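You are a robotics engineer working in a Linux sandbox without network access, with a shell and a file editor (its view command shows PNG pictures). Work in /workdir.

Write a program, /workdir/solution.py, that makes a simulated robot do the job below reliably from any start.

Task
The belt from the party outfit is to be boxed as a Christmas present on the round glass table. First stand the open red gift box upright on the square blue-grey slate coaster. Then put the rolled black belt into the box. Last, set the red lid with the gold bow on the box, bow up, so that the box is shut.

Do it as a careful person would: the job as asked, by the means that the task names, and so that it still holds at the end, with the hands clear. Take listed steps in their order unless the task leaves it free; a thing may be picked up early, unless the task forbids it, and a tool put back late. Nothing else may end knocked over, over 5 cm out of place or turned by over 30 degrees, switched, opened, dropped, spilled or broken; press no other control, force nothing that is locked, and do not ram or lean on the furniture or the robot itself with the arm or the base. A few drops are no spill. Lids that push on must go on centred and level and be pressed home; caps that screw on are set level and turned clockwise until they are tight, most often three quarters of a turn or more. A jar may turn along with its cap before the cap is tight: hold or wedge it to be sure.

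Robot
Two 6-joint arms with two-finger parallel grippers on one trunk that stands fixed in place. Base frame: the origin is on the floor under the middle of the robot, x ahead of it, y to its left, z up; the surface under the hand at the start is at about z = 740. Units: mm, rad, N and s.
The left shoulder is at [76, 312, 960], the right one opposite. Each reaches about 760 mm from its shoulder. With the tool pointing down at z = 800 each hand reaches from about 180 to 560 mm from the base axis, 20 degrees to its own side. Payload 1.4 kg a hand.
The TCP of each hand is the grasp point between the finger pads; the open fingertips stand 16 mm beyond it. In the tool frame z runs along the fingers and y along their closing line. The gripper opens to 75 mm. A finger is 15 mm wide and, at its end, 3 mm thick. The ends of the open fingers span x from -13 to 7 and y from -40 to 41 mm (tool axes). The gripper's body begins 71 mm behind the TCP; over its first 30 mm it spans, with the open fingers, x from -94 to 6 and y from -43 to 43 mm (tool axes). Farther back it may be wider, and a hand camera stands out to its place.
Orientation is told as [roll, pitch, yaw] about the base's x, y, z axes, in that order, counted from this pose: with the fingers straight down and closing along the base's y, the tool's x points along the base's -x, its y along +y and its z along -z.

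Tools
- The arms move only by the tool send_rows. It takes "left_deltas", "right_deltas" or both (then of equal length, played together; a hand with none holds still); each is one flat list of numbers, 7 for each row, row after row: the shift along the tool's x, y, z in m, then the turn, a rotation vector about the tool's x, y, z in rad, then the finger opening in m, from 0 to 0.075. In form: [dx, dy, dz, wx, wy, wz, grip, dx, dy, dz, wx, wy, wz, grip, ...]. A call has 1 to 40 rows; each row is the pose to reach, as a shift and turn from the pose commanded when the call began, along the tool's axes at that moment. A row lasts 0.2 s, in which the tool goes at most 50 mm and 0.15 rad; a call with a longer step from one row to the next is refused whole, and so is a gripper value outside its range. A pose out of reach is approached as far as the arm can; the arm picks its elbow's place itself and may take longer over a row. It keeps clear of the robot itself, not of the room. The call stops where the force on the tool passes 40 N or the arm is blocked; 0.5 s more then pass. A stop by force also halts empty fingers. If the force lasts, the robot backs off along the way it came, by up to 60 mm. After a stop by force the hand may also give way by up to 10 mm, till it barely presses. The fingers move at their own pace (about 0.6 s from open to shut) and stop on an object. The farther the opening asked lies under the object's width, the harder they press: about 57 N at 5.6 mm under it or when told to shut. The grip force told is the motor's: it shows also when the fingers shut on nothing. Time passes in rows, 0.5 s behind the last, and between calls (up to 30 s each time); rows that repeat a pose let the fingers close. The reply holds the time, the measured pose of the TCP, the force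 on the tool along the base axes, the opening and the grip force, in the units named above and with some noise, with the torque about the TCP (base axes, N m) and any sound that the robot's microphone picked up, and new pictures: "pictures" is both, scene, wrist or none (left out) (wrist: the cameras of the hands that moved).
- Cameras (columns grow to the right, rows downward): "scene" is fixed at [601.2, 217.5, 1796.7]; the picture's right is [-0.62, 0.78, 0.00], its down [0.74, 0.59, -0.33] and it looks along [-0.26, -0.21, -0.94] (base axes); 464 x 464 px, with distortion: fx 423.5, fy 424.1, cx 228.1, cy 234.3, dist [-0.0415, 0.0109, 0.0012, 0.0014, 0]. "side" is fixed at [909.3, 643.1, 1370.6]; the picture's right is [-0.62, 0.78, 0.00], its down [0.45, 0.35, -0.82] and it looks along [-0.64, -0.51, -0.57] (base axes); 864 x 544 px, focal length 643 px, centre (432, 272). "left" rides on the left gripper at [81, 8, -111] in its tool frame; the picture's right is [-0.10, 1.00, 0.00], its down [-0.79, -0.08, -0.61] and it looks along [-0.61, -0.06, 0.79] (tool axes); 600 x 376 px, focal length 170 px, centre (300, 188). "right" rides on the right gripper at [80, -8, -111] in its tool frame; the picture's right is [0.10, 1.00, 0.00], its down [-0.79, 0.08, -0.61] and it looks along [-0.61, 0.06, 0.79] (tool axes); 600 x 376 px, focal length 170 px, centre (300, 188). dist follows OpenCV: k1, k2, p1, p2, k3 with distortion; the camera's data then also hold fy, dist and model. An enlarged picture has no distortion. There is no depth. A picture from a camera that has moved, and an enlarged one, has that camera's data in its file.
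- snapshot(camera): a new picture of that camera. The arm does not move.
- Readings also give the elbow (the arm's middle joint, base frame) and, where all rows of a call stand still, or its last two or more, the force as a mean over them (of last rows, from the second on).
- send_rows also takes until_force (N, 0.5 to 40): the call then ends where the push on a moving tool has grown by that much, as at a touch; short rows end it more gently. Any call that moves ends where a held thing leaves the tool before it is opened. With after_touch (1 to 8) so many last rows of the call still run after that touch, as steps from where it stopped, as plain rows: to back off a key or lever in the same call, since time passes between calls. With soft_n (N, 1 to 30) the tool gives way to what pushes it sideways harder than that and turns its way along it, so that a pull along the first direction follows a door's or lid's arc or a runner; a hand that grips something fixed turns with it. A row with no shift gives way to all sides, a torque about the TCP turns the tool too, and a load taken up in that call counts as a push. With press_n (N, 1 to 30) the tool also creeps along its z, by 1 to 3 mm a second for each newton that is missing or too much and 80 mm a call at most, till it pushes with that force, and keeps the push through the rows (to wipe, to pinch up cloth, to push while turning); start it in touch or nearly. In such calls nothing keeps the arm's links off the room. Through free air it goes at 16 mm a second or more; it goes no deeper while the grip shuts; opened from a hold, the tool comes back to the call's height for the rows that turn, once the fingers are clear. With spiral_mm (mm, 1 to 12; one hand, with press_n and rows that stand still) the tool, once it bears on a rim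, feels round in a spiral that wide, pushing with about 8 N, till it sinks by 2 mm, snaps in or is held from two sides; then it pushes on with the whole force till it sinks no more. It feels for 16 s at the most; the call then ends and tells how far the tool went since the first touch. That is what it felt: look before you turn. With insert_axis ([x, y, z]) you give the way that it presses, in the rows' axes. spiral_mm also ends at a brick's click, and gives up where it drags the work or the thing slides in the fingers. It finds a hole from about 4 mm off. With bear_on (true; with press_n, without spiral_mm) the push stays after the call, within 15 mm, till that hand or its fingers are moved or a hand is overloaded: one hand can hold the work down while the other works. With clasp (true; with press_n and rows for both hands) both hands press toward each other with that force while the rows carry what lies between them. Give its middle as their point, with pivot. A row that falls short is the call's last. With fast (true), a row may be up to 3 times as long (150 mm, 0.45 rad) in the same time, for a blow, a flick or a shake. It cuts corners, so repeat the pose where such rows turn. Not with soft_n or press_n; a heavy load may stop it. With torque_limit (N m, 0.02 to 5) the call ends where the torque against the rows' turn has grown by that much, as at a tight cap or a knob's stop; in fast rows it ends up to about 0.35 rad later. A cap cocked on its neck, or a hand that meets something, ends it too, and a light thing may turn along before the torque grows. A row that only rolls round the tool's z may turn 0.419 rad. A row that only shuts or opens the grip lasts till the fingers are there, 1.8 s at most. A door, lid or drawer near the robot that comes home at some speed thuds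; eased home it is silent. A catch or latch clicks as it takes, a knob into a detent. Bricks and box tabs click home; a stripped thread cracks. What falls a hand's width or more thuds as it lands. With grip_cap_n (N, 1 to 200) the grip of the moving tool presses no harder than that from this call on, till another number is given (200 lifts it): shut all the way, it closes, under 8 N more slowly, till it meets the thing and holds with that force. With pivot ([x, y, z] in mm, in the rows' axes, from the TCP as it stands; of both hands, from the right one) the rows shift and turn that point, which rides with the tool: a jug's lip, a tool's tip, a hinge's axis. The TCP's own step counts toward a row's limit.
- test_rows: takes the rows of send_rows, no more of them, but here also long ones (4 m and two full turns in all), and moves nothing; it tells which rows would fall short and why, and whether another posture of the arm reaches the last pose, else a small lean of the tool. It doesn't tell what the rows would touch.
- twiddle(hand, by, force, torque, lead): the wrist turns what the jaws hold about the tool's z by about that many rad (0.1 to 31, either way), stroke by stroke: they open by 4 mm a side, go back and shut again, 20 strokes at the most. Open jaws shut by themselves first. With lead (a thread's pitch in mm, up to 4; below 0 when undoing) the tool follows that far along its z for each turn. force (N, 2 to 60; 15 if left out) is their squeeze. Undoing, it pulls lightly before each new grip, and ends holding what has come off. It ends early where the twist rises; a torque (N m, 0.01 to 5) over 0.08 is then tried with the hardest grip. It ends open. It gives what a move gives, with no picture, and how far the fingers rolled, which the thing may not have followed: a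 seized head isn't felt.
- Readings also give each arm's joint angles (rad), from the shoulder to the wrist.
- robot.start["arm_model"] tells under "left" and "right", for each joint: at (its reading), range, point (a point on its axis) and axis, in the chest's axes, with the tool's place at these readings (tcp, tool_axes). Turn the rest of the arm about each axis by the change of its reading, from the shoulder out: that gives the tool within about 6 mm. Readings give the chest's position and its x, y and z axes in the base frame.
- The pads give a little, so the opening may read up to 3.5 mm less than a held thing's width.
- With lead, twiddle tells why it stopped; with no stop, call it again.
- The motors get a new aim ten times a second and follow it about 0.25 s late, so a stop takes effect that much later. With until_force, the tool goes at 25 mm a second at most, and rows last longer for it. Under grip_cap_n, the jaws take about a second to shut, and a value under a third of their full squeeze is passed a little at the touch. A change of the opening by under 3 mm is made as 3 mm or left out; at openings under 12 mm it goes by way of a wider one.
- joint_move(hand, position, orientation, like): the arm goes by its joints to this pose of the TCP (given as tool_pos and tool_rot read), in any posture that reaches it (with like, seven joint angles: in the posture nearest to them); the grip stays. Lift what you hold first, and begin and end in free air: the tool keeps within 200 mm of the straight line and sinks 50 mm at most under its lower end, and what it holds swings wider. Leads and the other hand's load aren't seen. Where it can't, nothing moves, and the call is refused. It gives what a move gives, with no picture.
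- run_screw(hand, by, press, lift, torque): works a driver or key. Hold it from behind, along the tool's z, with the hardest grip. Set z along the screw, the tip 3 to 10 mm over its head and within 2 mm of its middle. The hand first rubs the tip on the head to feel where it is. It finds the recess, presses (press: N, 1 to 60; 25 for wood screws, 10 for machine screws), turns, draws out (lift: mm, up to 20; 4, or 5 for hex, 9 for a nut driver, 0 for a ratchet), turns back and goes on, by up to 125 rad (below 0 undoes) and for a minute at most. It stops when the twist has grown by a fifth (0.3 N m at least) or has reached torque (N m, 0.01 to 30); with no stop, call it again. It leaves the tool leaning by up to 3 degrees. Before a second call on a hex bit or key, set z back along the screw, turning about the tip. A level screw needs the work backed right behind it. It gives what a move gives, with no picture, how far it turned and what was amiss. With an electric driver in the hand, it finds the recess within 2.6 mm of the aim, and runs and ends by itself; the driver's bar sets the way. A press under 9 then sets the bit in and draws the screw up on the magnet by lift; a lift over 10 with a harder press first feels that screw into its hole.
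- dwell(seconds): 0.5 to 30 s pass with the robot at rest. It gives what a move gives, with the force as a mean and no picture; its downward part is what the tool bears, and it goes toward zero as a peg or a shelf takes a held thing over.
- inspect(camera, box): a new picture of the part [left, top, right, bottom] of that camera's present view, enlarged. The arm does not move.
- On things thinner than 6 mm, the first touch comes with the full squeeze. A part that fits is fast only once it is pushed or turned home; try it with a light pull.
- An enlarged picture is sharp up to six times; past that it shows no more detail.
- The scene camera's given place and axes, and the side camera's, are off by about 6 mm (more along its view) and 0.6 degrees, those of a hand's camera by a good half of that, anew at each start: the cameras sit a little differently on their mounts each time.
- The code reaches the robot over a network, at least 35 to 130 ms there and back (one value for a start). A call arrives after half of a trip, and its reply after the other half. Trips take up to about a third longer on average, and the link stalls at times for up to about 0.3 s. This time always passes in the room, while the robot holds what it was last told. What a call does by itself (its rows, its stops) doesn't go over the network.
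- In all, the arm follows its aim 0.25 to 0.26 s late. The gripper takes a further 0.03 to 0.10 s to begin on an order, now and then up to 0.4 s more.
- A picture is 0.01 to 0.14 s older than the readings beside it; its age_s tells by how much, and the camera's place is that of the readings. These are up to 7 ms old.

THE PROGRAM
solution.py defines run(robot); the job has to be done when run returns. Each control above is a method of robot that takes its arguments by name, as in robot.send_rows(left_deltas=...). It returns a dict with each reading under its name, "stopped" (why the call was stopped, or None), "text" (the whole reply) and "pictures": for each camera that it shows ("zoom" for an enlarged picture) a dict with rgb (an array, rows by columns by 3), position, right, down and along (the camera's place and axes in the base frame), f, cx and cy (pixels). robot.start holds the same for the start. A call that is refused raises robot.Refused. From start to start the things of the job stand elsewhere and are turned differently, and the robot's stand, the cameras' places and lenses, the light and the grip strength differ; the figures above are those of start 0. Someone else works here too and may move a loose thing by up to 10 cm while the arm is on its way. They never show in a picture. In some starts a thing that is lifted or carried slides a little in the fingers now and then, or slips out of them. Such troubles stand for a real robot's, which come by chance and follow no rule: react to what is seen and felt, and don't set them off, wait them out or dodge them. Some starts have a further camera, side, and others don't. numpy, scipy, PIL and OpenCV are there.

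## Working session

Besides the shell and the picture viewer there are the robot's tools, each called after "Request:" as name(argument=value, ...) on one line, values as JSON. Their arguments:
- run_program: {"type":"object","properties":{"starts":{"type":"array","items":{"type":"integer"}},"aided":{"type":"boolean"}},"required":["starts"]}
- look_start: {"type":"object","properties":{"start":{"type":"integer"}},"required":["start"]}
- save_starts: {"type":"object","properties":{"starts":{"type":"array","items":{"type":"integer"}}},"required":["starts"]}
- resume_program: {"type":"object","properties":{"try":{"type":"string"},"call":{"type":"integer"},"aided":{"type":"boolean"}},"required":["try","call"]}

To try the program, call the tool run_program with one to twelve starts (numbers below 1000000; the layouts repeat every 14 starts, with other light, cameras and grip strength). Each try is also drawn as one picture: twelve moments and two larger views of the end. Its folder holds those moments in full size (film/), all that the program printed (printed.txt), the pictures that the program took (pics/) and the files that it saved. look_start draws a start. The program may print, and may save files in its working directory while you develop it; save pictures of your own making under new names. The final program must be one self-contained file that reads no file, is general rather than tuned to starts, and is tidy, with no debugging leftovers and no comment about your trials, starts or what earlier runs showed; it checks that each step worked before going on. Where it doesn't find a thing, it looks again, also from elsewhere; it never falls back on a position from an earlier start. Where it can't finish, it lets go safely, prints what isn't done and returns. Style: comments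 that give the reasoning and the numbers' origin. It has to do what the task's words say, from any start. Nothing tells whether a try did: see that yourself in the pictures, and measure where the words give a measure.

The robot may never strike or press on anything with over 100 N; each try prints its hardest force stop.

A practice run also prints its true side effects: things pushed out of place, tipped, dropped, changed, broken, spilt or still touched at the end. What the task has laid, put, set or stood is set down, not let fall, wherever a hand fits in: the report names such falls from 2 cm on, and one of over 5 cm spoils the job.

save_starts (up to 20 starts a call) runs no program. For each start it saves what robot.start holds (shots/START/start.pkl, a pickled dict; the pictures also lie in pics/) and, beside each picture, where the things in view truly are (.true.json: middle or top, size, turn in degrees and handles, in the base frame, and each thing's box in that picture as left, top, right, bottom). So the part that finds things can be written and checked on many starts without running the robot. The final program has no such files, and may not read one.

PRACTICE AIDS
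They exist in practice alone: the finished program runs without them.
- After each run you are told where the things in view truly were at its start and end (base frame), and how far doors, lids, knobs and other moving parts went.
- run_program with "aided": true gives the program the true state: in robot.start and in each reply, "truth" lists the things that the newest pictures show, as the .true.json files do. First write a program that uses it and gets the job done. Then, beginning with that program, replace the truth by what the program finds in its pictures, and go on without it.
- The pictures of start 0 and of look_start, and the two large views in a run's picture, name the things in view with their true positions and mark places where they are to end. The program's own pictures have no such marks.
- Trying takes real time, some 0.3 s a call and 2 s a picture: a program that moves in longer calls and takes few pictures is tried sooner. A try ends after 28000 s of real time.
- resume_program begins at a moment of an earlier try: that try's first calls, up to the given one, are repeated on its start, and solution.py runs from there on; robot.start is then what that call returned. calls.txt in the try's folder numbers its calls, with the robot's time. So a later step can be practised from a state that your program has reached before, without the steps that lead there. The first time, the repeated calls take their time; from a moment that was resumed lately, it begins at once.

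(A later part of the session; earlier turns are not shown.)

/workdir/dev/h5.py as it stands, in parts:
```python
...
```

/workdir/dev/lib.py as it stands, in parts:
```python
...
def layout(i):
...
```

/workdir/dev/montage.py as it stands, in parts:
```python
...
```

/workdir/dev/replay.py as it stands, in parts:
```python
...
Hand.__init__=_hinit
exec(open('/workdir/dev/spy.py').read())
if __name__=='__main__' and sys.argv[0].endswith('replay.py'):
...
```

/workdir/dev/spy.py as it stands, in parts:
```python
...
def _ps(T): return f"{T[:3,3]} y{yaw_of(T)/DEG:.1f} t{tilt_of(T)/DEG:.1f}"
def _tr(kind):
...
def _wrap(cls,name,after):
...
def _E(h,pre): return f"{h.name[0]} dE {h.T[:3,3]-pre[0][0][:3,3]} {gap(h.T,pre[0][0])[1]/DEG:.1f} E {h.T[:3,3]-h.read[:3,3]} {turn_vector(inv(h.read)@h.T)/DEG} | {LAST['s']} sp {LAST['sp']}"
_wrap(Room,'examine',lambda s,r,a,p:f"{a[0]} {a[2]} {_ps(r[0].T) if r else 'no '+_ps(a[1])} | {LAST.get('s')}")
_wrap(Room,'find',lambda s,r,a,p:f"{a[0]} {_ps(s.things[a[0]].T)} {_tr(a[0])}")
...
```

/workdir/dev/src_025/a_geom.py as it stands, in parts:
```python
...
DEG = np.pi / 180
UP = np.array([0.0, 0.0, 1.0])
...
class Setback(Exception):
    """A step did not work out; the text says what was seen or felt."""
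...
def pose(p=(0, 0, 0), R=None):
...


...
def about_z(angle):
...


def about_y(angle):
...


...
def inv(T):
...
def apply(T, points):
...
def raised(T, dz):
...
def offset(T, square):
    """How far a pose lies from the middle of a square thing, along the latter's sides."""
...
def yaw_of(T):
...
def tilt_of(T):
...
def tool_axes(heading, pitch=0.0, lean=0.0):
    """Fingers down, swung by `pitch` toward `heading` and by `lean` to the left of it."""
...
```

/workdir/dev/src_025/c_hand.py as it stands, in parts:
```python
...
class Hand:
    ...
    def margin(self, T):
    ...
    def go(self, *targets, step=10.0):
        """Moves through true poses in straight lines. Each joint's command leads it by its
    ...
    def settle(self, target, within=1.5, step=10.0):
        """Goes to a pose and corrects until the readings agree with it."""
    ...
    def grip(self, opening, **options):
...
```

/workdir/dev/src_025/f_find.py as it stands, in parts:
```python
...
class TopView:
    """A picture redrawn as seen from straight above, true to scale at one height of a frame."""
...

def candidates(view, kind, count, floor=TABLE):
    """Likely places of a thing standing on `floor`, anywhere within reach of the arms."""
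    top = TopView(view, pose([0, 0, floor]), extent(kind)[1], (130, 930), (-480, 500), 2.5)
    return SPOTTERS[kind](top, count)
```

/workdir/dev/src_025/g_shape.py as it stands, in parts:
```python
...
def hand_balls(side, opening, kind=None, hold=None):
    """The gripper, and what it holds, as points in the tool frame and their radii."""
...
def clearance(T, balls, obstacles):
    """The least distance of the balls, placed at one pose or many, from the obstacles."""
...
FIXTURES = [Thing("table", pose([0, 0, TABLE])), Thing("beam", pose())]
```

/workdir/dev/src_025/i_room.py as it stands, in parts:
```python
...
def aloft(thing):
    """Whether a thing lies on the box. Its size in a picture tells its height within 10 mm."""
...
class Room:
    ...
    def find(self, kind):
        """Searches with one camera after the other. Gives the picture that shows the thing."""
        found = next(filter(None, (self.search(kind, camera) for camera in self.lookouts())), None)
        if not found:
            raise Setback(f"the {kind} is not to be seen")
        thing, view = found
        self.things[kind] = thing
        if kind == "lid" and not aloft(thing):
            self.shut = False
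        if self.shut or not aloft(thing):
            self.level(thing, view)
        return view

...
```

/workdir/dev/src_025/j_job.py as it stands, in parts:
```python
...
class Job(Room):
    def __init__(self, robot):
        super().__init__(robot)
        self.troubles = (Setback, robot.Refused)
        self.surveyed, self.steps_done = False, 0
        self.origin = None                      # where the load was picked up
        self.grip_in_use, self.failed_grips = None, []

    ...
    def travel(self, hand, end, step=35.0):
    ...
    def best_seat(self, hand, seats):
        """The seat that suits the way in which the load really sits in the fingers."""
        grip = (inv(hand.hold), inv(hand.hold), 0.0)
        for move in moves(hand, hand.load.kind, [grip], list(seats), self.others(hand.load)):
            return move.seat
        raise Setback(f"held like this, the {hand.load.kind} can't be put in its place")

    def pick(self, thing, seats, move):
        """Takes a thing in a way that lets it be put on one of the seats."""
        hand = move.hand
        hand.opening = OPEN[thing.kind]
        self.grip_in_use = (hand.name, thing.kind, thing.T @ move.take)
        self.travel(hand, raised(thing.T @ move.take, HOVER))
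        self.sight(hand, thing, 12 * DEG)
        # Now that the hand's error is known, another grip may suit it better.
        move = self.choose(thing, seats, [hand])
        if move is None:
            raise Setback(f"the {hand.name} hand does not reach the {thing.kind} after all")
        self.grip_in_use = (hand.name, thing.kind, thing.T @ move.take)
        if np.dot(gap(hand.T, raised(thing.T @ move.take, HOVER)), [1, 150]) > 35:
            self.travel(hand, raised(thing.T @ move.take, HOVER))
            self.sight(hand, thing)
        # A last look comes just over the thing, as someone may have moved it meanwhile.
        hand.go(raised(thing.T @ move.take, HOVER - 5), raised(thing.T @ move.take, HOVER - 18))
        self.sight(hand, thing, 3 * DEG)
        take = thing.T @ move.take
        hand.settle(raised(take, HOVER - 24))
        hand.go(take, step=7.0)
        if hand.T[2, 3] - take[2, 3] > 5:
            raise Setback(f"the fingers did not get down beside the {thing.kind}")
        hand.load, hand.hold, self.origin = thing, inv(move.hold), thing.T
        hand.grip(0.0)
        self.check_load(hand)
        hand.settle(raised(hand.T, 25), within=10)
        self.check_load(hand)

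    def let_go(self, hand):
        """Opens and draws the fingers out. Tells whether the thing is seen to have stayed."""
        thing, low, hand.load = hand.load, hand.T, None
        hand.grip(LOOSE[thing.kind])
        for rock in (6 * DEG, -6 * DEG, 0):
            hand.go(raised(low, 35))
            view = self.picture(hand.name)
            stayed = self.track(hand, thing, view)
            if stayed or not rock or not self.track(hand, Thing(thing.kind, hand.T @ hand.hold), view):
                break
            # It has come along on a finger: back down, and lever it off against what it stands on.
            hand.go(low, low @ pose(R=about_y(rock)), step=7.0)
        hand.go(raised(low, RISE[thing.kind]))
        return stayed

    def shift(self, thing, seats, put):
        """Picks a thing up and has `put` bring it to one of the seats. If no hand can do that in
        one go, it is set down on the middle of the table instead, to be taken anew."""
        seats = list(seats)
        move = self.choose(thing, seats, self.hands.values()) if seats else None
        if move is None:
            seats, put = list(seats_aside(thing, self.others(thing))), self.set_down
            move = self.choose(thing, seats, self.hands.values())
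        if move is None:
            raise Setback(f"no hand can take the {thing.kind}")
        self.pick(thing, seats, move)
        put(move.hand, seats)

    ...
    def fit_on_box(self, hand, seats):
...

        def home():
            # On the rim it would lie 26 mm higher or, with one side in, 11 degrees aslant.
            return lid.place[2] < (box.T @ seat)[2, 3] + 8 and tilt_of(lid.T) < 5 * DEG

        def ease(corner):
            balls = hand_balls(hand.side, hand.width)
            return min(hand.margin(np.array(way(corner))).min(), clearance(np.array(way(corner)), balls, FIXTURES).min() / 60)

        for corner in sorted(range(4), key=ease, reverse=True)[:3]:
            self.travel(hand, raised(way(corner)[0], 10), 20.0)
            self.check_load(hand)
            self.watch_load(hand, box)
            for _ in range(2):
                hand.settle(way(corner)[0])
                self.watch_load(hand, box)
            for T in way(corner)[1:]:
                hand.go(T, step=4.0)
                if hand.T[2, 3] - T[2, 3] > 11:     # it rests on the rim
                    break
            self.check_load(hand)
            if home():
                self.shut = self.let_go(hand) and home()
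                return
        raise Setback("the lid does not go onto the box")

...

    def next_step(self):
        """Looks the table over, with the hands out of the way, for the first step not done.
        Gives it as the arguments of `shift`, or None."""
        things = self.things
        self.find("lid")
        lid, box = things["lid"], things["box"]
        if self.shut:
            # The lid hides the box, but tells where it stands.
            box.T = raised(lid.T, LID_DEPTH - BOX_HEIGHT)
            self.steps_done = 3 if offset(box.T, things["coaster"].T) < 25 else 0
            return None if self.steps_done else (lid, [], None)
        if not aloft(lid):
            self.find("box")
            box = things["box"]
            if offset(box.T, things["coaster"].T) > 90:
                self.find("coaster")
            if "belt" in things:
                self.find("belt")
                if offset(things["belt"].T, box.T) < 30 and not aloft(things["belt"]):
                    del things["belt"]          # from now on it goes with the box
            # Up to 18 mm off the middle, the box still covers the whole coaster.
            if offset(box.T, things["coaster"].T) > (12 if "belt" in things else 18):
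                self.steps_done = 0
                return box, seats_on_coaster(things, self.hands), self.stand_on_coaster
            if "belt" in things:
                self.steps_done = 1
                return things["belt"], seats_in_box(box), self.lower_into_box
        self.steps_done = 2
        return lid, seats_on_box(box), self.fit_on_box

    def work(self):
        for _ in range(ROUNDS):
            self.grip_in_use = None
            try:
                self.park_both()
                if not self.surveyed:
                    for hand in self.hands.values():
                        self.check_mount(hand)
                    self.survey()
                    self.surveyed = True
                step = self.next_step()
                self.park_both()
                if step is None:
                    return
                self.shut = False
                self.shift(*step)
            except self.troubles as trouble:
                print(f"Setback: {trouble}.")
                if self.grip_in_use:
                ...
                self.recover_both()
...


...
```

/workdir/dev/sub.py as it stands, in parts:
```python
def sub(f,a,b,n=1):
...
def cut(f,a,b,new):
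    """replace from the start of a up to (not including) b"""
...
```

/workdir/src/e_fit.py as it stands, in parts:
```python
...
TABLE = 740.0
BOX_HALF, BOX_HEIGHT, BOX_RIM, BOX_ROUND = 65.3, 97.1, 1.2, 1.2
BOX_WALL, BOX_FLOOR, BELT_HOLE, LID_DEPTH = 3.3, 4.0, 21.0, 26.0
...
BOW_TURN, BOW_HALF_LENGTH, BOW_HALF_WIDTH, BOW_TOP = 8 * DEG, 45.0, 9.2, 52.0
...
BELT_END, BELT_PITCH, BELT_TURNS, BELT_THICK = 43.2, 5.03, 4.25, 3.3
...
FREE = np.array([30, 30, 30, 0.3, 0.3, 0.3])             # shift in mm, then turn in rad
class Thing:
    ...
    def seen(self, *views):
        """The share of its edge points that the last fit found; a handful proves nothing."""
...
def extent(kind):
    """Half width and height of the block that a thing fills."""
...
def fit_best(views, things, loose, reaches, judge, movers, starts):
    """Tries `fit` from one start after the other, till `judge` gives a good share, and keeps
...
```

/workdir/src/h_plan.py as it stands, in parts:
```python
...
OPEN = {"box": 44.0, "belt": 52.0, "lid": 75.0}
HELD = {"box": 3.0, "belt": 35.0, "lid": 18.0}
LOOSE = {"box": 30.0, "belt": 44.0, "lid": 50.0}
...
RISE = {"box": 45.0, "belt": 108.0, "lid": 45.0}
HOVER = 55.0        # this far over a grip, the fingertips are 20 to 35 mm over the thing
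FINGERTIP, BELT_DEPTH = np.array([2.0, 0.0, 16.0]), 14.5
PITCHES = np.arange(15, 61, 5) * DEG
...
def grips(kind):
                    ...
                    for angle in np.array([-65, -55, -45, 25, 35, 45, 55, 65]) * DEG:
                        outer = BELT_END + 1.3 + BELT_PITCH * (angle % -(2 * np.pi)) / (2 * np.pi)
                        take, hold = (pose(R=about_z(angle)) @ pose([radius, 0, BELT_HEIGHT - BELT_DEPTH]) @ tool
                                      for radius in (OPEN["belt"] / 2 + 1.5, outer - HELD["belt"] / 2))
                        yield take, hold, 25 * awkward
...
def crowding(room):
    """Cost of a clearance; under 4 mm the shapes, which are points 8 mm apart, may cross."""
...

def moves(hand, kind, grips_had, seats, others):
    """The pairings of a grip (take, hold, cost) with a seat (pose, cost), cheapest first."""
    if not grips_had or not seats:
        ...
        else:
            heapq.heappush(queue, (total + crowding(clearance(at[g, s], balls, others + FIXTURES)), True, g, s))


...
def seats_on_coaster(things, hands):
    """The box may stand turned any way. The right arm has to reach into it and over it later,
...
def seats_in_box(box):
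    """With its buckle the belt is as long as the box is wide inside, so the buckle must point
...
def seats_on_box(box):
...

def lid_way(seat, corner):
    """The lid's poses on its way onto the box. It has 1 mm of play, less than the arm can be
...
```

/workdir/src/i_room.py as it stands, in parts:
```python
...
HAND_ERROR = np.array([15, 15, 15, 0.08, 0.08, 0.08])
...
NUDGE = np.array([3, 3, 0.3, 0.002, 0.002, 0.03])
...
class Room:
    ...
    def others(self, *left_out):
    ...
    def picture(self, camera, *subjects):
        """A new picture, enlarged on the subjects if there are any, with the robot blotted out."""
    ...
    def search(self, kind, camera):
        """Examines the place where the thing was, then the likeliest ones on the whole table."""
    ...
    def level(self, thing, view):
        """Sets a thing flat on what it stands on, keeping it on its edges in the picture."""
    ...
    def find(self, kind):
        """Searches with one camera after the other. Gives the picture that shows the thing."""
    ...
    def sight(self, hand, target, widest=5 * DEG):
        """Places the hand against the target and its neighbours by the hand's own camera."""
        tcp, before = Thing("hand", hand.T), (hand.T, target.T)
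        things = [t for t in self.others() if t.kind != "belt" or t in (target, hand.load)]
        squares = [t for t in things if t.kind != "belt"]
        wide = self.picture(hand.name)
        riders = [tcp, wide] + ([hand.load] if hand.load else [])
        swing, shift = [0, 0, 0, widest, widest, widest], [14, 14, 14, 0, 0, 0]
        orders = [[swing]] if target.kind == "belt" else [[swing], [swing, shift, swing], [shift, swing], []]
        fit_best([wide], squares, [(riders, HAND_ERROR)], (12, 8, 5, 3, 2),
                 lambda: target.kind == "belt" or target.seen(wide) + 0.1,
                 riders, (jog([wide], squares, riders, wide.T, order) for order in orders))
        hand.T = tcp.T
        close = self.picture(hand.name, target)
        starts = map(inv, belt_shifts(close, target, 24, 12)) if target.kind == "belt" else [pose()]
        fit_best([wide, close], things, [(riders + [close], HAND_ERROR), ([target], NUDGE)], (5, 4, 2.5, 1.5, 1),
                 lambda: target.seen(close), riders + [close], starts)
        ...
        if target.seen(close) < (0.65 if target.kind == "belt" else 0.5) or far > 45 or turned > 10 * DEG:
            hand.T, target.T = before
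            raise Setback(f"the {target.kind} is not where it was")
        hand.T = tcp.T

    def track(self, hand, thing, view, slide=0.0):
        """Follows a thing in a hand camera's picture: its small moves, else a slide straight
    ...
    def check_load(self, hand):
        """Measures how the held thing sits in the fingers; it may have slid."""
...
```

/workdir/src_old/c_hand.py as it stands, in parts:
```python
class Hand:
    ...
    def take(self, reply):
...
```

```bash
cd /workdir && for r in 023_start13 025_start27; do echo == $r; grep -v " go " runs/$r/log.txt | grep -v examine | cut -c1-210 | awk '/find belt/{n++} n>=3' | head -44; done; python3 - <<'E'
exec(open('/workdir/dev/lib.py').read())
s,th=layout(13)
for k,t in th.items(): print(k,t.place,yaw_of(t.T)/DEG)
E
```

```text
== 023_start13
 29 find belt [ 416.4 -239.3  740. ] y85.0 t0.0 true [417.0, -225.0, 759.0] y85.0 t1 foot 739.0
 29 choose box left c1.0 pitch 45 m0.43/0.78 skew 0 seat [462.  134.6 744. ] y47.2 t0.0
 32 sight l dE [ 1.   6.1 -0.7] 3.4 E [ 1.   6.1 -0.7] [ 0.2  0.1 -3.4] | lid:87of131/86of132 box:134of156/148of156 coa:58of58/0of0 sp [0.7 0.6 0.4 0.1 0.1 0.1]
 32 choose box left c0.9 pitch 45 m0.44/0.78 skew 0 seat [462.  134.6 744. ] y47.2 t0.0
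 35 sight l dE [0.4 0.2 0.1] 0.2 E [ 1.5  6.3 -0.6] [ 0.4  0.1 -3.3] | lid:78of120/73of120 box:127of137/130of137 coa:62of70/6of7 sp [0.6 0.6 0.3 0.1 0.1 0.1]
 41 grip l to 0.0 w2.2 z826.8
 42 check_load d [ 0.5  1.1 -1.4] [0.1 0.1 0.1] w2.2 | box:103of108 [638.9 132.1 740.5] y4.5 t0.1 true [635.0, 130.0, 789.0] y-85.0 t0 foot 740.0
 44 check_load d [ 0.3 -0.1  0.2] [-0.  -0.2  0.1] w2.2 | box:100of108 [632.9 134.6 753.2] y4.6 t1.4 true [629.0, 131.0, 801.0] y-85.0 t1 foot 750.0
 46 check_load d [-0.4  0.4  0.1] [ 0.   0.1 -0.4] w2.2 | box:107of108 [457.6 137.3 769.1] y46.9 t0.8 true [455.0, 133.0, 817.0] y-43.0 t1 foot 768.0
 48 watch_load l dE [-2.5 -2.7 -1.9] 0.6 E [-1.   3.6 -2.6] [-0.1  0.2 -3.2] | lid:0of0/89of117 box:200of205/107of107 coa:11of12/0of0 sp [0.3 0.5 0.8 0.2 0.2 0.1]
      load [455.4 135.5 767.7] y47.3 t0.6 true [455.0, 133.0, 817.0] y-43.0 t1 foot 768.0
 54 watch_load l dE [-0.9 -1.7  0.4] 0.2 E [-1.9  1.8 -2.1] [-0.   0.2 -3.1] | lid:0of0/86of113 box:199of204/107of107 sp [0.3 0.5 0.7 0.2 0.2 0.1]
      load [459.9 134.  754.7] y47.1 t0.3 true [459.0, 132.0, 804.0] y-43.0 t0 foot 755.0
 56 grip l to 30.0 w30.2 z829.1
 58 track True box [463.1 134.6 743.5] y47.5 t0.2 true [462.0, 134.0, 793.0] y-43.0 t0 foot 745.0 | box:129of178
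 61 find lid [ 576.4 -211.5  740. ] y43.5 t0.0 true [576.0, -214.0, 766.0] y-137.0 t0 foot 740.0
 62 find box [462.9 135.2 743.9] y47.4 t0.0 true [462.0, 134.0, 793.0] y-43.0 t0 foot 745.0
 63 find belt [ 416.4 -239.3  740. ] y85.0 t0.0 true [417.0, -225.0, 759.0] y85.0 t1 foot 739.0
 63 choose belt right c5.0 pitch 30 m0.74/0.43 skew 0 seat [465.6 121.9 747.9] y84.4 t0.0
 66 sight r dE [ 1.8  0.8 -2.5] 1.1 E [ 1.8  0.8 -2.5] [-0.3  1.1  0.3] | lid:107of128/40of46 box:43of51/0of0 bel:129of166/223of257 sp [0.6 0.5 0.4 0.1 0.1 0.1]
 66 choose belt right c4.0 pitch 30 m0.69/0.47 skew 0 seat [467.6 124.1 747.9] y96.4 t0.0
 69 sight r dE [ 1.1 -0.3 -0.2] 0.3 E [ 2.9  0.4 -2.7] [-0.5  1.1  0. ] | lid:80of110/25of27 box:81of107/0of0 bel:145of180/221of244 coa:7of7/0of0 sp [1.1 0.9 0.4 0.1 0.2 0.2]
 72 grip r to 0.0 w36.4 z774.4
 73 check_load d [-3.  -1.6  0.9] [-0.  -0.3  1.6] w36.4 | bel:177of191 [ 416.4 -238.9  740.1] y86.7 t0.4 true [416.0, -224.0, 759.0] y85.0 t1 foot 739.0
 75 check_load d [ 0.1 -0.  -0. ] [-0.  -0.   0.4] w36.4 | bel:177of192 [ 408.4 -240.4  758.3] y86.9 t1.2 true [408.0, -225.0, 776.0] y85.0 t1 foot 756.0
Setback: held like this, the belt can't be put in its place.
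 77 grip r to 44.0 w44.3 z774.7
 79 track True belt [ 419.8 -239.   740.6] y82.9 t1.0 true [419.0, -225.0, 759.0] y83.0 t1 foot 739.0 | bel:143of173 box:106of133
 83 find lid [ 576.4 -211.5  740. ] y43.5 t0.0 true [576.0, -214.0, 766.0] y-137.0 t0 foot 740.0
 84 find box [462.9 135.2 743.9] y47.4 t0.0 true [462.0, 134.0, 793.0] y-43.0 t0 foot 745.0
 85 find belt [ 417.2 -239.1  740. ] y83.3 t0.0 true [419.0, -225.0, 759.0] y83.0 t1 foot 739.0
 85 choose belt right c5.8 pitch 30 m0.69/0.47 skew 0 seat [467.6 124.1 747.9] y96.4 t0.0
 88 sight r dE [-0.6 -0.3  0. ] 0.2 E [ 2.4  0.1 -2.7] [-0.3  1.   0.1] | lid:97of123/34of38 box:93of124/0of0 bel:146of166/232of258 coa:4of6/0of0 sp [0.8 0.6 0.4 0.1 0.2 0.2]
 88 choose belt right c5.8 pitch 30 m0.69/0.46 skew 0 seat [467.6 124.1 747.9] y96.4 t0.0
 91 sight r dE [ 0.3 -0.5  0.2] 0.1 E [ 2.7 -0.4 -2.5] [-0.4  1.1  0.1] | lid:92of117/38of43 box:94of122/0of0 bel:155of179/226of246 coa:7of7/0of0 sp [0.8 0.6 0.4 0.1 0.1 0.2]
 94 grip r to 0.0 w35.6 z775.2
 95 check_load d [-3.1 -2.   0.5] [-0.6 -0.2  0.5] w35.6 | bel:176of191 [ 416.2 -239.2  740.3] y83.4 t0.5 true [417.0, -223.0, 759.0] y81.0 t1 foot 739.0
 97 check_load d [ 0.1 -0.2 -0.1] [-0.1  0.   0.1] w35.6 | bel:182of192 [ 408.5 -241.4  758.8] y83.4 t1.1 true [409.0, -225.0, 776.0] y81.0 t1 foot 756.0
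 99 check_load d [ 0.1 -0.  -0. ] [ 0.  -0.1  0.7] w35.6 | bel:176of191 box:24of68 [461.2 117.1 849.4] y96.8 t1.5 true [460.0, 130.0, 862.0] y94.0 t2 foot 841.0
101 sight r dE [-0.2 -3.1 -4.8] 0.9 E [ 2.5 -3.5 -7.3] [ 0.5  1.4 -0. ] | box:122of187/150of187 bel:109of141/149of178 sp [3.  3.  0.4 0.2 0.2 1.6]
106 check_load d [ 0.  -0.1 -0. ] [ 0.  -0.   0.1] w35.6 | bel:179of191 box:22of74 [460.1 115.7 841.8] y96.5 t1.2 true [458.0, 132.0, 859.0] y94.0 t2 foot 837.0
108 sight r dE [-0.6  0.2 -0.8] 0.3 E [ 1.9 -3.3 -8.1] [0.6 1.7 0.1] | box:119of184/153of184 bel:110of142/151of178 sp [3.  3.  0.4 0.2 0.2 1.6]
113 check_load d [ 0.1 -0.1 -0. ] [-0.  -0.  -0.2] w35.6 | bel:117of119 box:3of55 [462.4 117.9 795.9] y96.0 t0.4 true [460.0, 135.0, 814.0] y94.0 t1 foot 794.0
115 sight r dE [0.1 1.9 0.1] 1.0 E [ 2.  -1.4 -8. ] [ 0.1  1.4 -0.7] | box:145of168/150of168 bel:73of79/106of108 sp [3.  3.  0.4 0.2 0.2 1.6]
== 025_start27
 52 find belt [ 411.6 -236.3  740. ] y84.5 t0.0 true [417.0, -225.0, 759.0] y85.0 t1 foot 739.0
 52 choose belt right c4.5 pitch 30 m0.70/0.43 skew 0 seat [463.5 125.  748. ] y96.6 t0.1
 55 sight r dE [-2.8  3.  -2.9] 1.0 E [-2.8  3.  -2.9] [-0.1  0.8  0.6] | lid:91of112/28of30 box:97of108/0of0 bel:163of180/217of258 sp [1.1 1.  0.4 0.1 0.2 0.2]
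 55 choose belt right c4.1 pitch 30 m0.70/0.46 skew 0 seat [463.5 125.  748. ] y96.6 t0.1
 58 sight r dE [-0.1  1.3  0.7] 0.4 E [-3.   4.3 -2.2] [-0.4  0.8  0.3] | lid:90of108/32of32 box:86of99/0of0 bel:174of194/220of251 sp [1.1 0.9 0.4 0.1 0.2 0.2]
 62 grip r to 0.0 w35.4 z775.8
 63 check_load d [-3.4 -1.9  0.1] [-0.2 -0.2  0.9] w35.4 | bel:181of192 [ 410.5 -236.4  740.5] y85.4 t0.3 true [416.0, -225.0, 759.0] y83.0 t1 foot 739.0
 66 check_load d [ 0.  -0.1 -0.1] [-0.1  0.  -0. ] w35.4 | bel:178of192 [ 407.9 -236.9  765. ] y85.4 t0.4 true [413.0, -226.0, 782.0] y83.0 t0 foot 762.0
 68 check_load d [0.  0.1 0.1] [ 0.2 -0.1  1. ] w35.4 | bel:173of191 box:0of71 [455.8 116.3 853. ] y97.7 t1.2 true [460.0, 126.0, 865.0] y95.0 t2 foot 844.0
 70 sight r dE [ 2.3 -3.5 -5.4] 0.8 E [-0.6 -0.9 -8.1] [0.5 1.4 0.4] | box:127of187/158of187 bel:121of150/154of173 sp [3.  3.  0.4 0.2 0.2 1.6]
Setback: held like this, the belt can't be put in its place.
 73 grip r to 44.0 w44.4 z772.4
 75 track True belt [ 410.9 -237.3  736.5] y81.8 t0.0 true [418.0, -221.0, 759.0] y82.0 t1 foot 739.0 | bel:165of181 box:1of119
 79 find lid [ 571.8 -210.   740. ] y43.1 t0.0 true [576.0, -214.0, 766.0] y-136.0 t0 foot 740.0
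 80 find box [458.7 136.1 744. ] y-42.4 t0.1 true [460.0, 132.0, 793.0] y-132.0 t0 foot 745.0
 81 find belt [ 411.3 -232.4  740. ] y81.9 t0.0 true [418.0, -221.0, 759.0] y82.0 t1 foot 739.0
 81 choose belt right c5.8 pitch 30 m0.69/0.46 skew 0 seat [463.5 125.  748. ] y96.6 t0.1
 84 sight r dE [0.9 2.  3.7] 0.7 E [-3.1  2.9 -2.9] [-0.   0.8  0.6] | lid:107of130/44of49 box:115of129/0of0 bel:167of182/227of257 sp [0.7 0.5 0.4 0.1 0.2 0.1]
 84 choose belt right c5.9 pitch 30 m0.70/0.45 skew 0 seat [463.5 125.  748. ] y96.6 t0.1
 87 sight r dE [0.6 0.8 0.3] 0.4 E [-2.5  3.7 -2.5] [-0.3  0.8  0.3] | lid:90of111/35of38 box:97of111/0of0 bel:178of193/226of248 sp [0.8 0.7 0.4 0.1 0.2 0.2]
 90 grip r to 0.0 w35.0 z776.1
 91 check_load d [-3.5 -1.8 -0.6] [ 0.1 -0.2 -1.1] w35.0 | bel:176of195 [ 411.6 -234.9  740.3] y80.8 t0.4 true [418.0, -222.0, 759.0] y80.0 t1 foot 739.0
 94 check_load d [ 0.1 -0.  -0. ] [-0.  -0.1  0.3] w35.0 | bel:182of195 [ 409.3 -235.5  764.4] y81.0 t0.2 true [415.0, -223.0, 782.0] y80.0 t0 foot 762.0
 96 check_load d [0.  0.1 0.1] [ 0.1 -0.1  1.6] w35.0 | bel:175of193 box:0of69 [457.5 117.6 847.2] y98.1 t1.6 true [461.0, 128.0, 860.0] y95.0 t2 foot 838.0
 98 sight r dE [ 2.3 -2.9 -4.7] 0.7 E [-0.  -0.7 -7.7] [0.5 1.4 0.4] | box:128of184/157of184 bel:119of148/161of183 sp [3.  3.  0.4 0.2 0.2 1.6]
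103 check_load d [-0.  0.  0.] [ 0.1 -0.1  0.2] w35.0 | bel:180of192 box:70of70 [458.2 119.3 848.7] y96.7 t0.4 true [459.0, 133.0, 866.0] y94.0 t0 foot 847.0
105 sight r dE [-0.1 -0.  -0. ] 0.1 E [-0.1 -0.7 -7.9] [0.5 1.4 0.5] | box:111of177/150of177 bel:118of148/151of175 sp [3.  3.  0.4 0.2 0.2 1.6]
109 check_load d [ 0.2 -0.3 -0.1] [-0.2 -0.1 -1.1] w35.0 | bel:133of138 box:56of57 [459.3 120.6 798.2] y95.7 t0.1 true [460.0, 135.0, 816.0] y94.0 t0 foot 797.0
111 sight r dE [-0.   0.5 -0.1] 0.2 E [-0.5 -0.6 -7.9] [0.4 1.2 0.4] | box:163of169/165of169 bel:86of96/106of116 sp [3.  3.  0.3 0.2 0.2 1.6]
113 grip r to 44.0 w44.0 z784.5
115 track False belt [457.7 119.6 748.5] y96.6 t0.1 true [459.0, 134.0, 767.0] y95.0 t1 foot 747.0 | bel:5of5 box:117of141
115 track False belt [457.4 118.4 777.8] y96.7 t0.6 true [459.0, 134.0, 767.0] y95.0 t1 foot 747.0 | bel:2of13 box:123of147
118 find lid [ 571.8 -210.   740. ] y43.1 t0.0 true [576.0, -214.0, 766.0] y-136.0 t0 foot 740.0
119 find box [458.6 136.2 744. ] y-42.5 t0.1 true [460.0, 132.0, 793.0] y-132.0 t0 foot 744.0
120 find belt [458.3 120.7 748. ] y94.0 t0.0 true [459.0, 134.0, 767.0] y95.0 t1 foot 747.0
120 choose lid right c1.3 pitch 40 m1.02/0.66 skew 0 seat [458.5 136.1 815.1] y47.5 t0.1
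123 sight r dE [-0.9 -1.   5.4] 0.6 E [-3.4  1.1 -2.6] [-0.2  0.5  1.1] | lid:128of150/129of151 box:200of231/124of141 coa:4of5/3of5 sp [2.1 1.  0.4 0.1 0.1 0.3]
123 choose lid right c1.3 pitch 40 m1.00/0.64 skew 0 seat [458.5 136.1 815.1] y47.5 t0.1
126 sight r dE [-0.5  1.9  0.3] 0.2 E [-4.   3.  -2.2] [-0.3  0.7  1. ] | lid:139of161/142of162 box:191of210/170of178 coa:4of6/4of6 sp [2.2 1.  0.3 0.1 0.1 0.3]
132 grip r to 0.0 w15.2 z792.4
133 check_load d [-0.9  0.  -2.1] [0.1 0.2 8. ] w15.2 | lid:146of174 box:146of156 [ 572.4 -212.3  740.5] y51.3 t0.2 true [577.0, -215.0, 766.0] y-128.0 t0 foot 740.0
135 check_load d [0. 0. 0.] [-0. -0. -0.] w15.2 | lid:147of174 box:112of176 [ 568.9 -212.4  759. ] y51.5 t0.6 true [574.0, -215.0, 784.0] y-128.0 t1 foot 756.0
137 check_load d [-0.2  0.   0. ] [-0.1  0.  -0.1] w15.0 | lid:144of172 box:0of46 [458.2 123.4 873.6] y47.4 t8.4 true [465.0, 114.0, 896.0] y-132.0 t8 foot 857.0
139 watch_load r dE [ 4.3 -1.8 -4.6] 0.7 E [ 0.9 -0.4 -7.3] [0.2 1.3 0.4] | lid:81of118/152of172 box:87of92/40of42 sp [0.5 0.5 0.5 0.5 0.4 0.3]
box [675. 183. 740.] -84.0
coaster [461. 133. 740.] 21.0
belt [ 415.52 -241.94  740.  ] 85.0
lid [ 576. -214.  740.] -137.0
```

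```bash
cd /workdir && python3 - <<'E'
import glob,re,numpy as np
for f in sorted(glob.glob('runs/02[35]_start*/log.txt')):
    L=open(f).read().split('\n'); ch=None
    for i,l in enumerate(L):
        if 'choose belt' in l: ch=l
        if ' grip ' in l and 'to 0.0' in l and 'bel:' in L[i+1] and 'check_load' in L[i+1] and re.search(r'\| bel',L[i+1]):
            print(f[5:-8],ch[11:48],L[i+1][15:60].split('|')[0])
E
```

```text
023_start10 belt right c4.2 pitch 25 m0.83/0.57 s d [ 0.  -0.3 -0.2] [ 0.3 -0.4 -0.2] w35.1 
023_start11 belt left c2.8 pitch 30 m0.73/0.85 sk d [-2.4 -3.2  0.3] [ 0.1 -0.4  1.3] w36.4 
023_start12 belt right c3.1 pitch 25 m0.36/0.83 s d [-1.7 -2.9 -0.1] [-0.7 -0.2  0.3] w33.5 
023_start13 belt right c4.0 pitch 30 m0.69/0.47 s d [-3.  -1.6  0.9] [-0.  -0.3  1.6] w36.4 
023_start13 belt right c5.8 pitch 30 m0.69/0.46 s d [-3.1 -2.   0.5] [-0.6 -0.2  0.5] w35.6 
023_start14 belt right c3.0 pitch 30 m0.40/0.60 s d [-2.6 -2.5  0.5] [ 0.4 -0.5  1.1] w36.9 
023_start15 belt right c3.0 pitch 25 m1.01/1.01 s d [-1.6 -2.7  0.1] [-0.4 -0.4  1.8] w33.7 
023_start16 belt right c2.8 pitch 30 m1.00/0.86 s d [-2.7 -2.9  0.3] [-0.2 -0.4 -0.7] w36.7 
023_start3 belt right c3.0 pitch 25 m0.74/0.82 s d [-2.  -2.8  0.2] [-0.4 -0.2  0.9] w33.5 
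023_start3 belt right c4.3 pitch 25 m0.15/0.84 s d [-0.4 -0.6 -0.6] [ 0.  -0.2  0.3] w35.1 
023_start5 belt right c2.8 pitch 25 m0.85/0.86 s d [-2.7 -2.7  0. ] [-0.2 -0.7 -0.5] w36.3 
023_start7 belt right c2.8 pitch 30 m0.97/0.66 s d [-3.  -2.3  0.1] [ 0.  -0.3 -0.1] w36.7 
023_start8 belt left c3.5 pitch 25 m0.56/0.68 sk d [-0.5 -0.1 -1.4] [-0.1  0.1 -0.4] w34.6 
023_start9 belt left c2.9 pitch 30 m0.56/0.51 sk d [-4.  -2.3 -2.2] [-0.3 -0.1 -1.6] w35.8 
025_start17 belt right c3.0 pitch 25 m0.75/0.82 s d [-1.4 -2.9 -0.2] [-0.4 -0.5  1.8] w33.5 
025_start19 belt right c2.8 pitch 25 m0.85/0.85 s d [-3.2 -2.8 -0.8] [-0.2 -0.2 -1.3] w35.5 
025_start20 belt right c3.1 pitch 25 m0.36/1.16 s d [-3.  -1.6  2.1] [-0.2 -0.4  0.1] w35.9 
025_start21 belt right c2.9 pitch 30 m0.97/0.57 s d [-2.6 -2.5  0.7] [-0.5 -0.4  0.2] w37.0 
025_start22 belt left c3.3 pitch 30 m0.34/0.82 sk d [-3.2 -2.8 -2.3] [-0.2 -0.5  1.8] w34.1 
025_start22 belt left c3.7 pitch 25 m0.36/0.91 sk d [-2.1 -3.1  0.1] [ 0.2 -0.7  1.2] w35.6 
025_start23 belt left c2.9 pitch 30 m0.55/0.58 sk d [-3.5 -3.2 -3. ] [-0.6 -0.3 -1. ] w35.1 
025_start24 belt right c2.8 pitch 30 m0.90/0.65 s d [-3.  -2.8 -1.1] [-0.5 -0.2 -1.7] w36.0 
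025_start25 belt left c2.8 pitch 30 m0.73/0.87 sk d [-3.4 -2.4 -1.2] [ 0.1 -0.3  1.5] w35.9 
025_start26 belt right c3.1 pitch 25 m0.37/0.77 s d [-2.  -2.7  0.4] [-0.7 -0.   1. ] w33.6 
025_start27 belt right c4.1 pitch 30 m0.70/0.46 s d [-3.4 -1.9  0.1] [-0.2 -0.2  0.9] w35.4 
025_start27 belt right c5.9 pitch 30 m0.70/0.45 s d [-3.5 -1.8 -0.6] [ 0.1 -0.2 -1.1] w35.0 
025_start28 belt right c3.1 pitch 30 m0.39/0.55 s d [-3.1 -1.8  0.5] [ 0.3 -0.5  0.5] w37.0 
025_start29 belt right c3.0 pitch 25 m1.00/0.99 s d [-1.7 -2.7  0.7] [-0.2  0.1  0.2] w34.0 
```

```bash
cd /workdir && cat > /tmp/p2.py <<'E'
exec(open('/workdir/dev/sub.py').read())
F='src/f_find.py'
sub(F,'''def candidates(view, kind, count, floor=TABLE):
    """Likely places of a thing standing on `floor`, anywhere within reach of the arms."""
    top = TopView(view, pose([0, 0, floor]),''','''def candidates(view, kind, count):
    """Likely places of a thing on the table, anywhere within reach of the arms."""
    top = TopView(view, pose([0, 0, TABLE]),''')
F='src/h_plan.py'
sub(F,'FINGERTIP, BELT_DEPTH = np.array([2.0, 0.0, 16.0]), 14.5','''FINGERTIP = np.array([2.0, 0.0, 16.0])
# How deep the fingertips go into the belt, and how far from its middle the shut fingers then are.
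BELT_DEPTH, BELT_PINCH = 14.5, 26.3''')
sub(F,'''                        outer = BELT_END + 1.3 + BELT_PITCH * (angle % -(2 * np.pi)) / (2 * np.pi)
''','')
sub(F,'(OPEN["belt"] / 2 + 1.5, outer - HELD["belt"] / 2))','(OPEN["belt"] / 2 + 1.5, BELT_PINCH))')
sub(F,'''def moves(hand, kind, grips_had, seats, others):
    """The pairings of a grip (take, hold, cost) with a seat (pose, cost), cheapest first."""''','''def moves(hand, kind, grips_had, seats, others, leeway=0.0):
    """The pairings of a grip (take, hold, cost) with a seat (pose, cost), cheapest first.
    The hand may come closer to things than usual by `leeway`."""''')
sub(F,'crowding(clearance(at[g, s], balls, others + FIXTURES))','crowding(clearance(at[g, s], balls, others + FIXTURES) + leeway)')
sub(F,'''def lid_way(seat, corner):''','''def lid_home(lid, box):
    """On the rim the lid would lie 26 mm higher or, with one side in, 13 mm and 11 degrees aslant."""
    T = inv(box.T) @ lid.T
    return T[2, 3] < BOX_HEIGHT - LID_DEPTH + 7 and tilt_of(T) < 6 * DEG


def lid_way(seat, corner):''')

F='src/i_room.py'
sub(F,'''        """Places the hand against the target and its neighbours by the hand's own camera."""
        tcp, before = Thing("hand", hand.T), (hand.T, target.T)
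        things = [t for t in self.others() if t.kind != "belt" or t in (target, hand.load)]
        squares = [t for t in things if t.kind != "belt"]
''','''        """Places the hand against the target and its neighbours by the hand's own camera.
        A lid that lies on the box may do so anyhow, and is placed as well."""
        things = [t for t in self.others() if t.kind != "belt" or t in (target, hand.load)]
        squares = [t for t in things if t.kind != "belt"]
        tcp, before = Thing("hand", hand.T), [(t, t.T) for t in things]
        perched = [([t], FREE) for t in squares if t.kind == "lid" and aloft(t)]
        nudged = [] if aloft(target) else [([target], NUDGE)]
''')
sub(F,'fit_best([wide], squares, [(riders, HAND_ERROR)], (12','fit_best([wide], squares, [(riders, HAND_ERROR)] + perched, (12')
sub(F,'''        hand.T = tcp.T
        close = self''','''        before.append((hand, hand.T))
        hand.T = tcp.T
        close = self''')
sub(F,'[(riders + [close], HAND_ERROR), ([target], NUDGE)], (5','[(riders + [close], HAND_ERROR)] + perched + nudged, (5')
sub(F,'''            hand.T, target.T = before
''','''            for member, T in before:
                member.T = T
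''')

F='src/j_job.py'
sub(F,'self.surveyed, self.steps_done = False, 0','self.surveyed, self.steps_done, self.side_looks = False, 0, 0')
sub(F,'''        """The seat that suits the way in which the load really sits in the fingers."""''','''        """The seat that suits the way in which the load really sits in the fingers, which is
        up to 2 mm off the plan."""''')
sub(F,'list(seats), self.others(hand.load)):','list(seats), self.others(hand.load), leeway=2.0):')
sub(F,'''        hand.go(take, step=7.0)
        if hand.T[2, 3] - take[2, 3] > 5:
            raise Setback(f"the fingers did not get down beside the {thing.kind}")
''','''        for _ in range(2):
            hand.go(take, step=7.0)
            if hand.T[2, 3] - take[2, 3] < 3.5:
                break
        if hand.T[2, 3] - take[2, 3] > 5:
            raise Setback(f"the fingers did not get down beside the {thing.kind}")
''')
sub(F,'''        hand.settle(raised(hand.T, 25), within=10)
        self.check_load(hand)
''','''        hand.settle(raised(hand.T, 25), within=10)
        self.check_load(hand)
        top = BOW_TOP if thing.kind == "lid" else extent(thing.kind)[1]
        if apply(inv(hand.hold), FINGERTIP)[2] > top - 7:
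            raise Setback(f"the {thing.kind} has slid to the very fingertips")
''')
cut(F,'    def let_go(self, hand):','    def shift(','''    def let_go(self, hand):
        """Opens, draws the fingers out, and sees that the thing stays."""
        thing, low, hand.load = hand.load, hand.T, None
        hand.grip(LOOSE[thing.kind])
        for rock in (6 * DEG, -6 * DEG, 0):
            hand.go(raised(low, 35))
            view = self.picture(hand.name)
            if not rock or self.track(hand, thing, view) or not self.track(hand, Thing(thing.kind, hand.T @ hand.hold), view):
                break
            # It has come along on a finger: back down, and lever it off against what it stands on.
            hand.go(low, low @ pose(R=about_y(rock)), step=7.0)
        hand.go(raised(low, RISE[thing.kind]))

''')
cut(F,'        def home():','        def ease(corner)','')
sub(F,'''            if home():
                self.shut = self.let_go(hand) and home()
                return
''','''            if lid_home(lid, box):
                return self.let_go(hand)
''')
cut(F,'    def next_step(self):','    def work(self):','''    def look_at_lid(self):
        """Measures how the lid lies on the box. That shows only from the side, where a hand's
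        camera sees it 45 degrees from above; each further look is from elsewhere."""
        box, lid = self.things["box"], self.things["lid"]

        def ease(option):
            hand, T = option
            return min(hand.margin(T), clearance(T, hand_balls(hand.side, hand.width), self.others() + FIXTURES) / 50)

        spots = [pose(box.place + about_z(heading) @ [-90, 0, 165], tool_axes(heading, 35 * DEG)) for heading in np.arange(-90, 91, 20) * DEG]
        hand, spot = sorted(product(self.hands.values(), spots), key=ease, reverse=True)[self.side_looks % 6]
        self.side_looks += 1
        self.travel(hand, spot)
        for lid.T in (lid.T, pose(box.place + (BOX_HEIGHT - LID_DEPTH) * UP, about_z(yaw_of(lid.T)))):
            with suppress(Setback):
                self.sight(hand, box, 12 * DEG)
                # The box's upright edges, half of its points, would fit at any height.
                if min(thing.seen(*thing.due) for thing in (box, lid)) > 0.7:
                    return
        raise Setback("it is not to be made out how the lid lies on the box")

    def next_step(self):
        """Looks the table over, with the hands out of the way, for the first step not done.
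        Gives it as the arguments of `shift`, or None."""
        things = self.things
        view = self.find("lid")
        lid, box = things["lid"], things["box"]
        if aloft(lid):
            from_above = lid.T
            self.look_at_lid()
            if lid_home(lid, box):
                # The lid hides the box, but tells where it stands.
                lid.T = from_above
                self.level(lid, view)
                box.T = raised(lid.T, LID_DEPTH - BOX_HEIGHT)
                self.steps_done = 3 if offset(box.T, things["coaster"].T) < 25 else 0
                return None if self.steps_done else (lid, [], None)
        else:
            self.find("box")
            box = things["box"]
            if offset(box.T, things["coaster"].T) > 90:
                self.find("coaster")
            if "belt" in things:
                self.find("belt")
                if offset(things["belt"].T, box.T) < 30 and not aloft(things["belt"]):
                    del things["belt"]          # from now on it goes with the box
            # Up to 18 mm off the middle, the box still covers the whole coaster.
            if offset(box.T, things["coaster"].T) > (12 if "belt" in things else 18):
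                self.steps_done = 0
                return box, seats_on_coaster(things, self.hands), self.stand_on_coaster
            if "belt" in things:
                self.steps_done = 1
                return things["belt"], seats_in_box(box), self.lower_into_box
        self.steps_done = 2
        return lid, seats_on_box(box), self.fit_on_box

''')
sub(F,'''                self.shut = False
''','')
F='dev/spy.py'
sub(F,'''_wrap(Room,'gone\'''','''_wrap(Job,'look_at_lid',lambda s,r,a,p:f"rel {_ps(inv(s.things['box'].T)@s.things['lid'].T)} | {LAST['s']} {_tr('lid')}")
_wrap(Room,'gone\'''')
sub(F,'''else 'no '+_ps(a[1])} | {LAST.get('s')}")''','''else 'no '+_ps(a[1])} | {f'{r[0].seen(r[1]):.2f} of {r[0].due[r[1]]}' if r else LAST.get('s')}")''')
E
python3 /tmp/p2.py; grep -n "shut" src/[ij]*.py; OMP_NUM_THREADS=1 timeout 550 python3 dev/h5.py | grep -v lid
```

```text
src/j_job.py:4:STEPS = ("standing the box on the coaster", "putting the belt into the box", "shutting the box with the lid")
src/j_job.py:329:        print("Done: the belt is in the shut box, which stands on the coaster.")
 0 d569
    belt 3.7r  3.7r  3.8r  3.8r  4.1r  5.1r  7.5r  6.1r  4.5r  3.9r  3.8r  3.7r
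 1 d493
    belt 3.7r  3.7r  3.7r  3.7r  3.8r  3.8r  3.8r  3.8r  3.8r  3.7r  3.7r  3.7r
 2 d535
    belt 3.5r  3.5r  3.5r  3.5r  3.5r  3.5r  3.6r  3.6r  3.5r  3.5r  3.5r  3.5r
 3 d372
    belt 3.8r  3.8r  3.8r  3.8r  3.8r  3.8r  3.8r  3.8r  3.8r  3.8r  3.8r  3.8r
 4 d554
    belt 3.6r  3.6r  3.7r  3.7r  3.7r  3.8r  4.1r  3.9r  3.7r  3.7r  3.6r  3.6r
 5 d520
    belt 3.5r  3.5r  3.5r  3.5r  3.5r  3.5r  3.5r  3.5r  3.5r  3.5r  3.5r  3.5r
 6 d412
    belt 3.5r  3.5r  3.6r  3.6r  3.6r  3.6r  3.6r  3.6r  3.6r  3.6r  3.6r  3.6r
 7 d553
    belt 3.6r  3.6r  3.6r  3.6r  3.6r  3.7r  3.9r  3.7r  3.6r  3.6r  3.6r  3.6r
 8 d632
    belt 3.5l  3.5l  3.5l  3.5l  3.5l  3.5l  3.5l  3.5l  3.5l  3.5l  3.5l  3.5l
 9 d553
    belt 3.6l  3.6l  3.6l  3.6l  3.6l  3.6l  3.6l  3.6l  3.6l  3.6l  3.6l  3.6l
10 d555
    belt 3.6r  3.6r  3.6r  3.6r  3.6r  3.7r  4.0r  3.8r  3.6r  3.6r  3.6r  3.6r
11 d591
    belt 3.5l  3.5l  3.5l  3.5l  3.5l  3.5l  3.5l  3.5l  3.5l  3.5l  3.5l  3.5l
12 d538
    belt 3.9r  3.9r  3.9r  3.9r  3.9r  3.9r  4.0r  4.0r  3.9r  3.9r  3.9r  3.9r
13 d590
    belt 6.1r  6.0r  6.1r  6.6r   -     -     -     -     -     -    8.3r  6.3r
```

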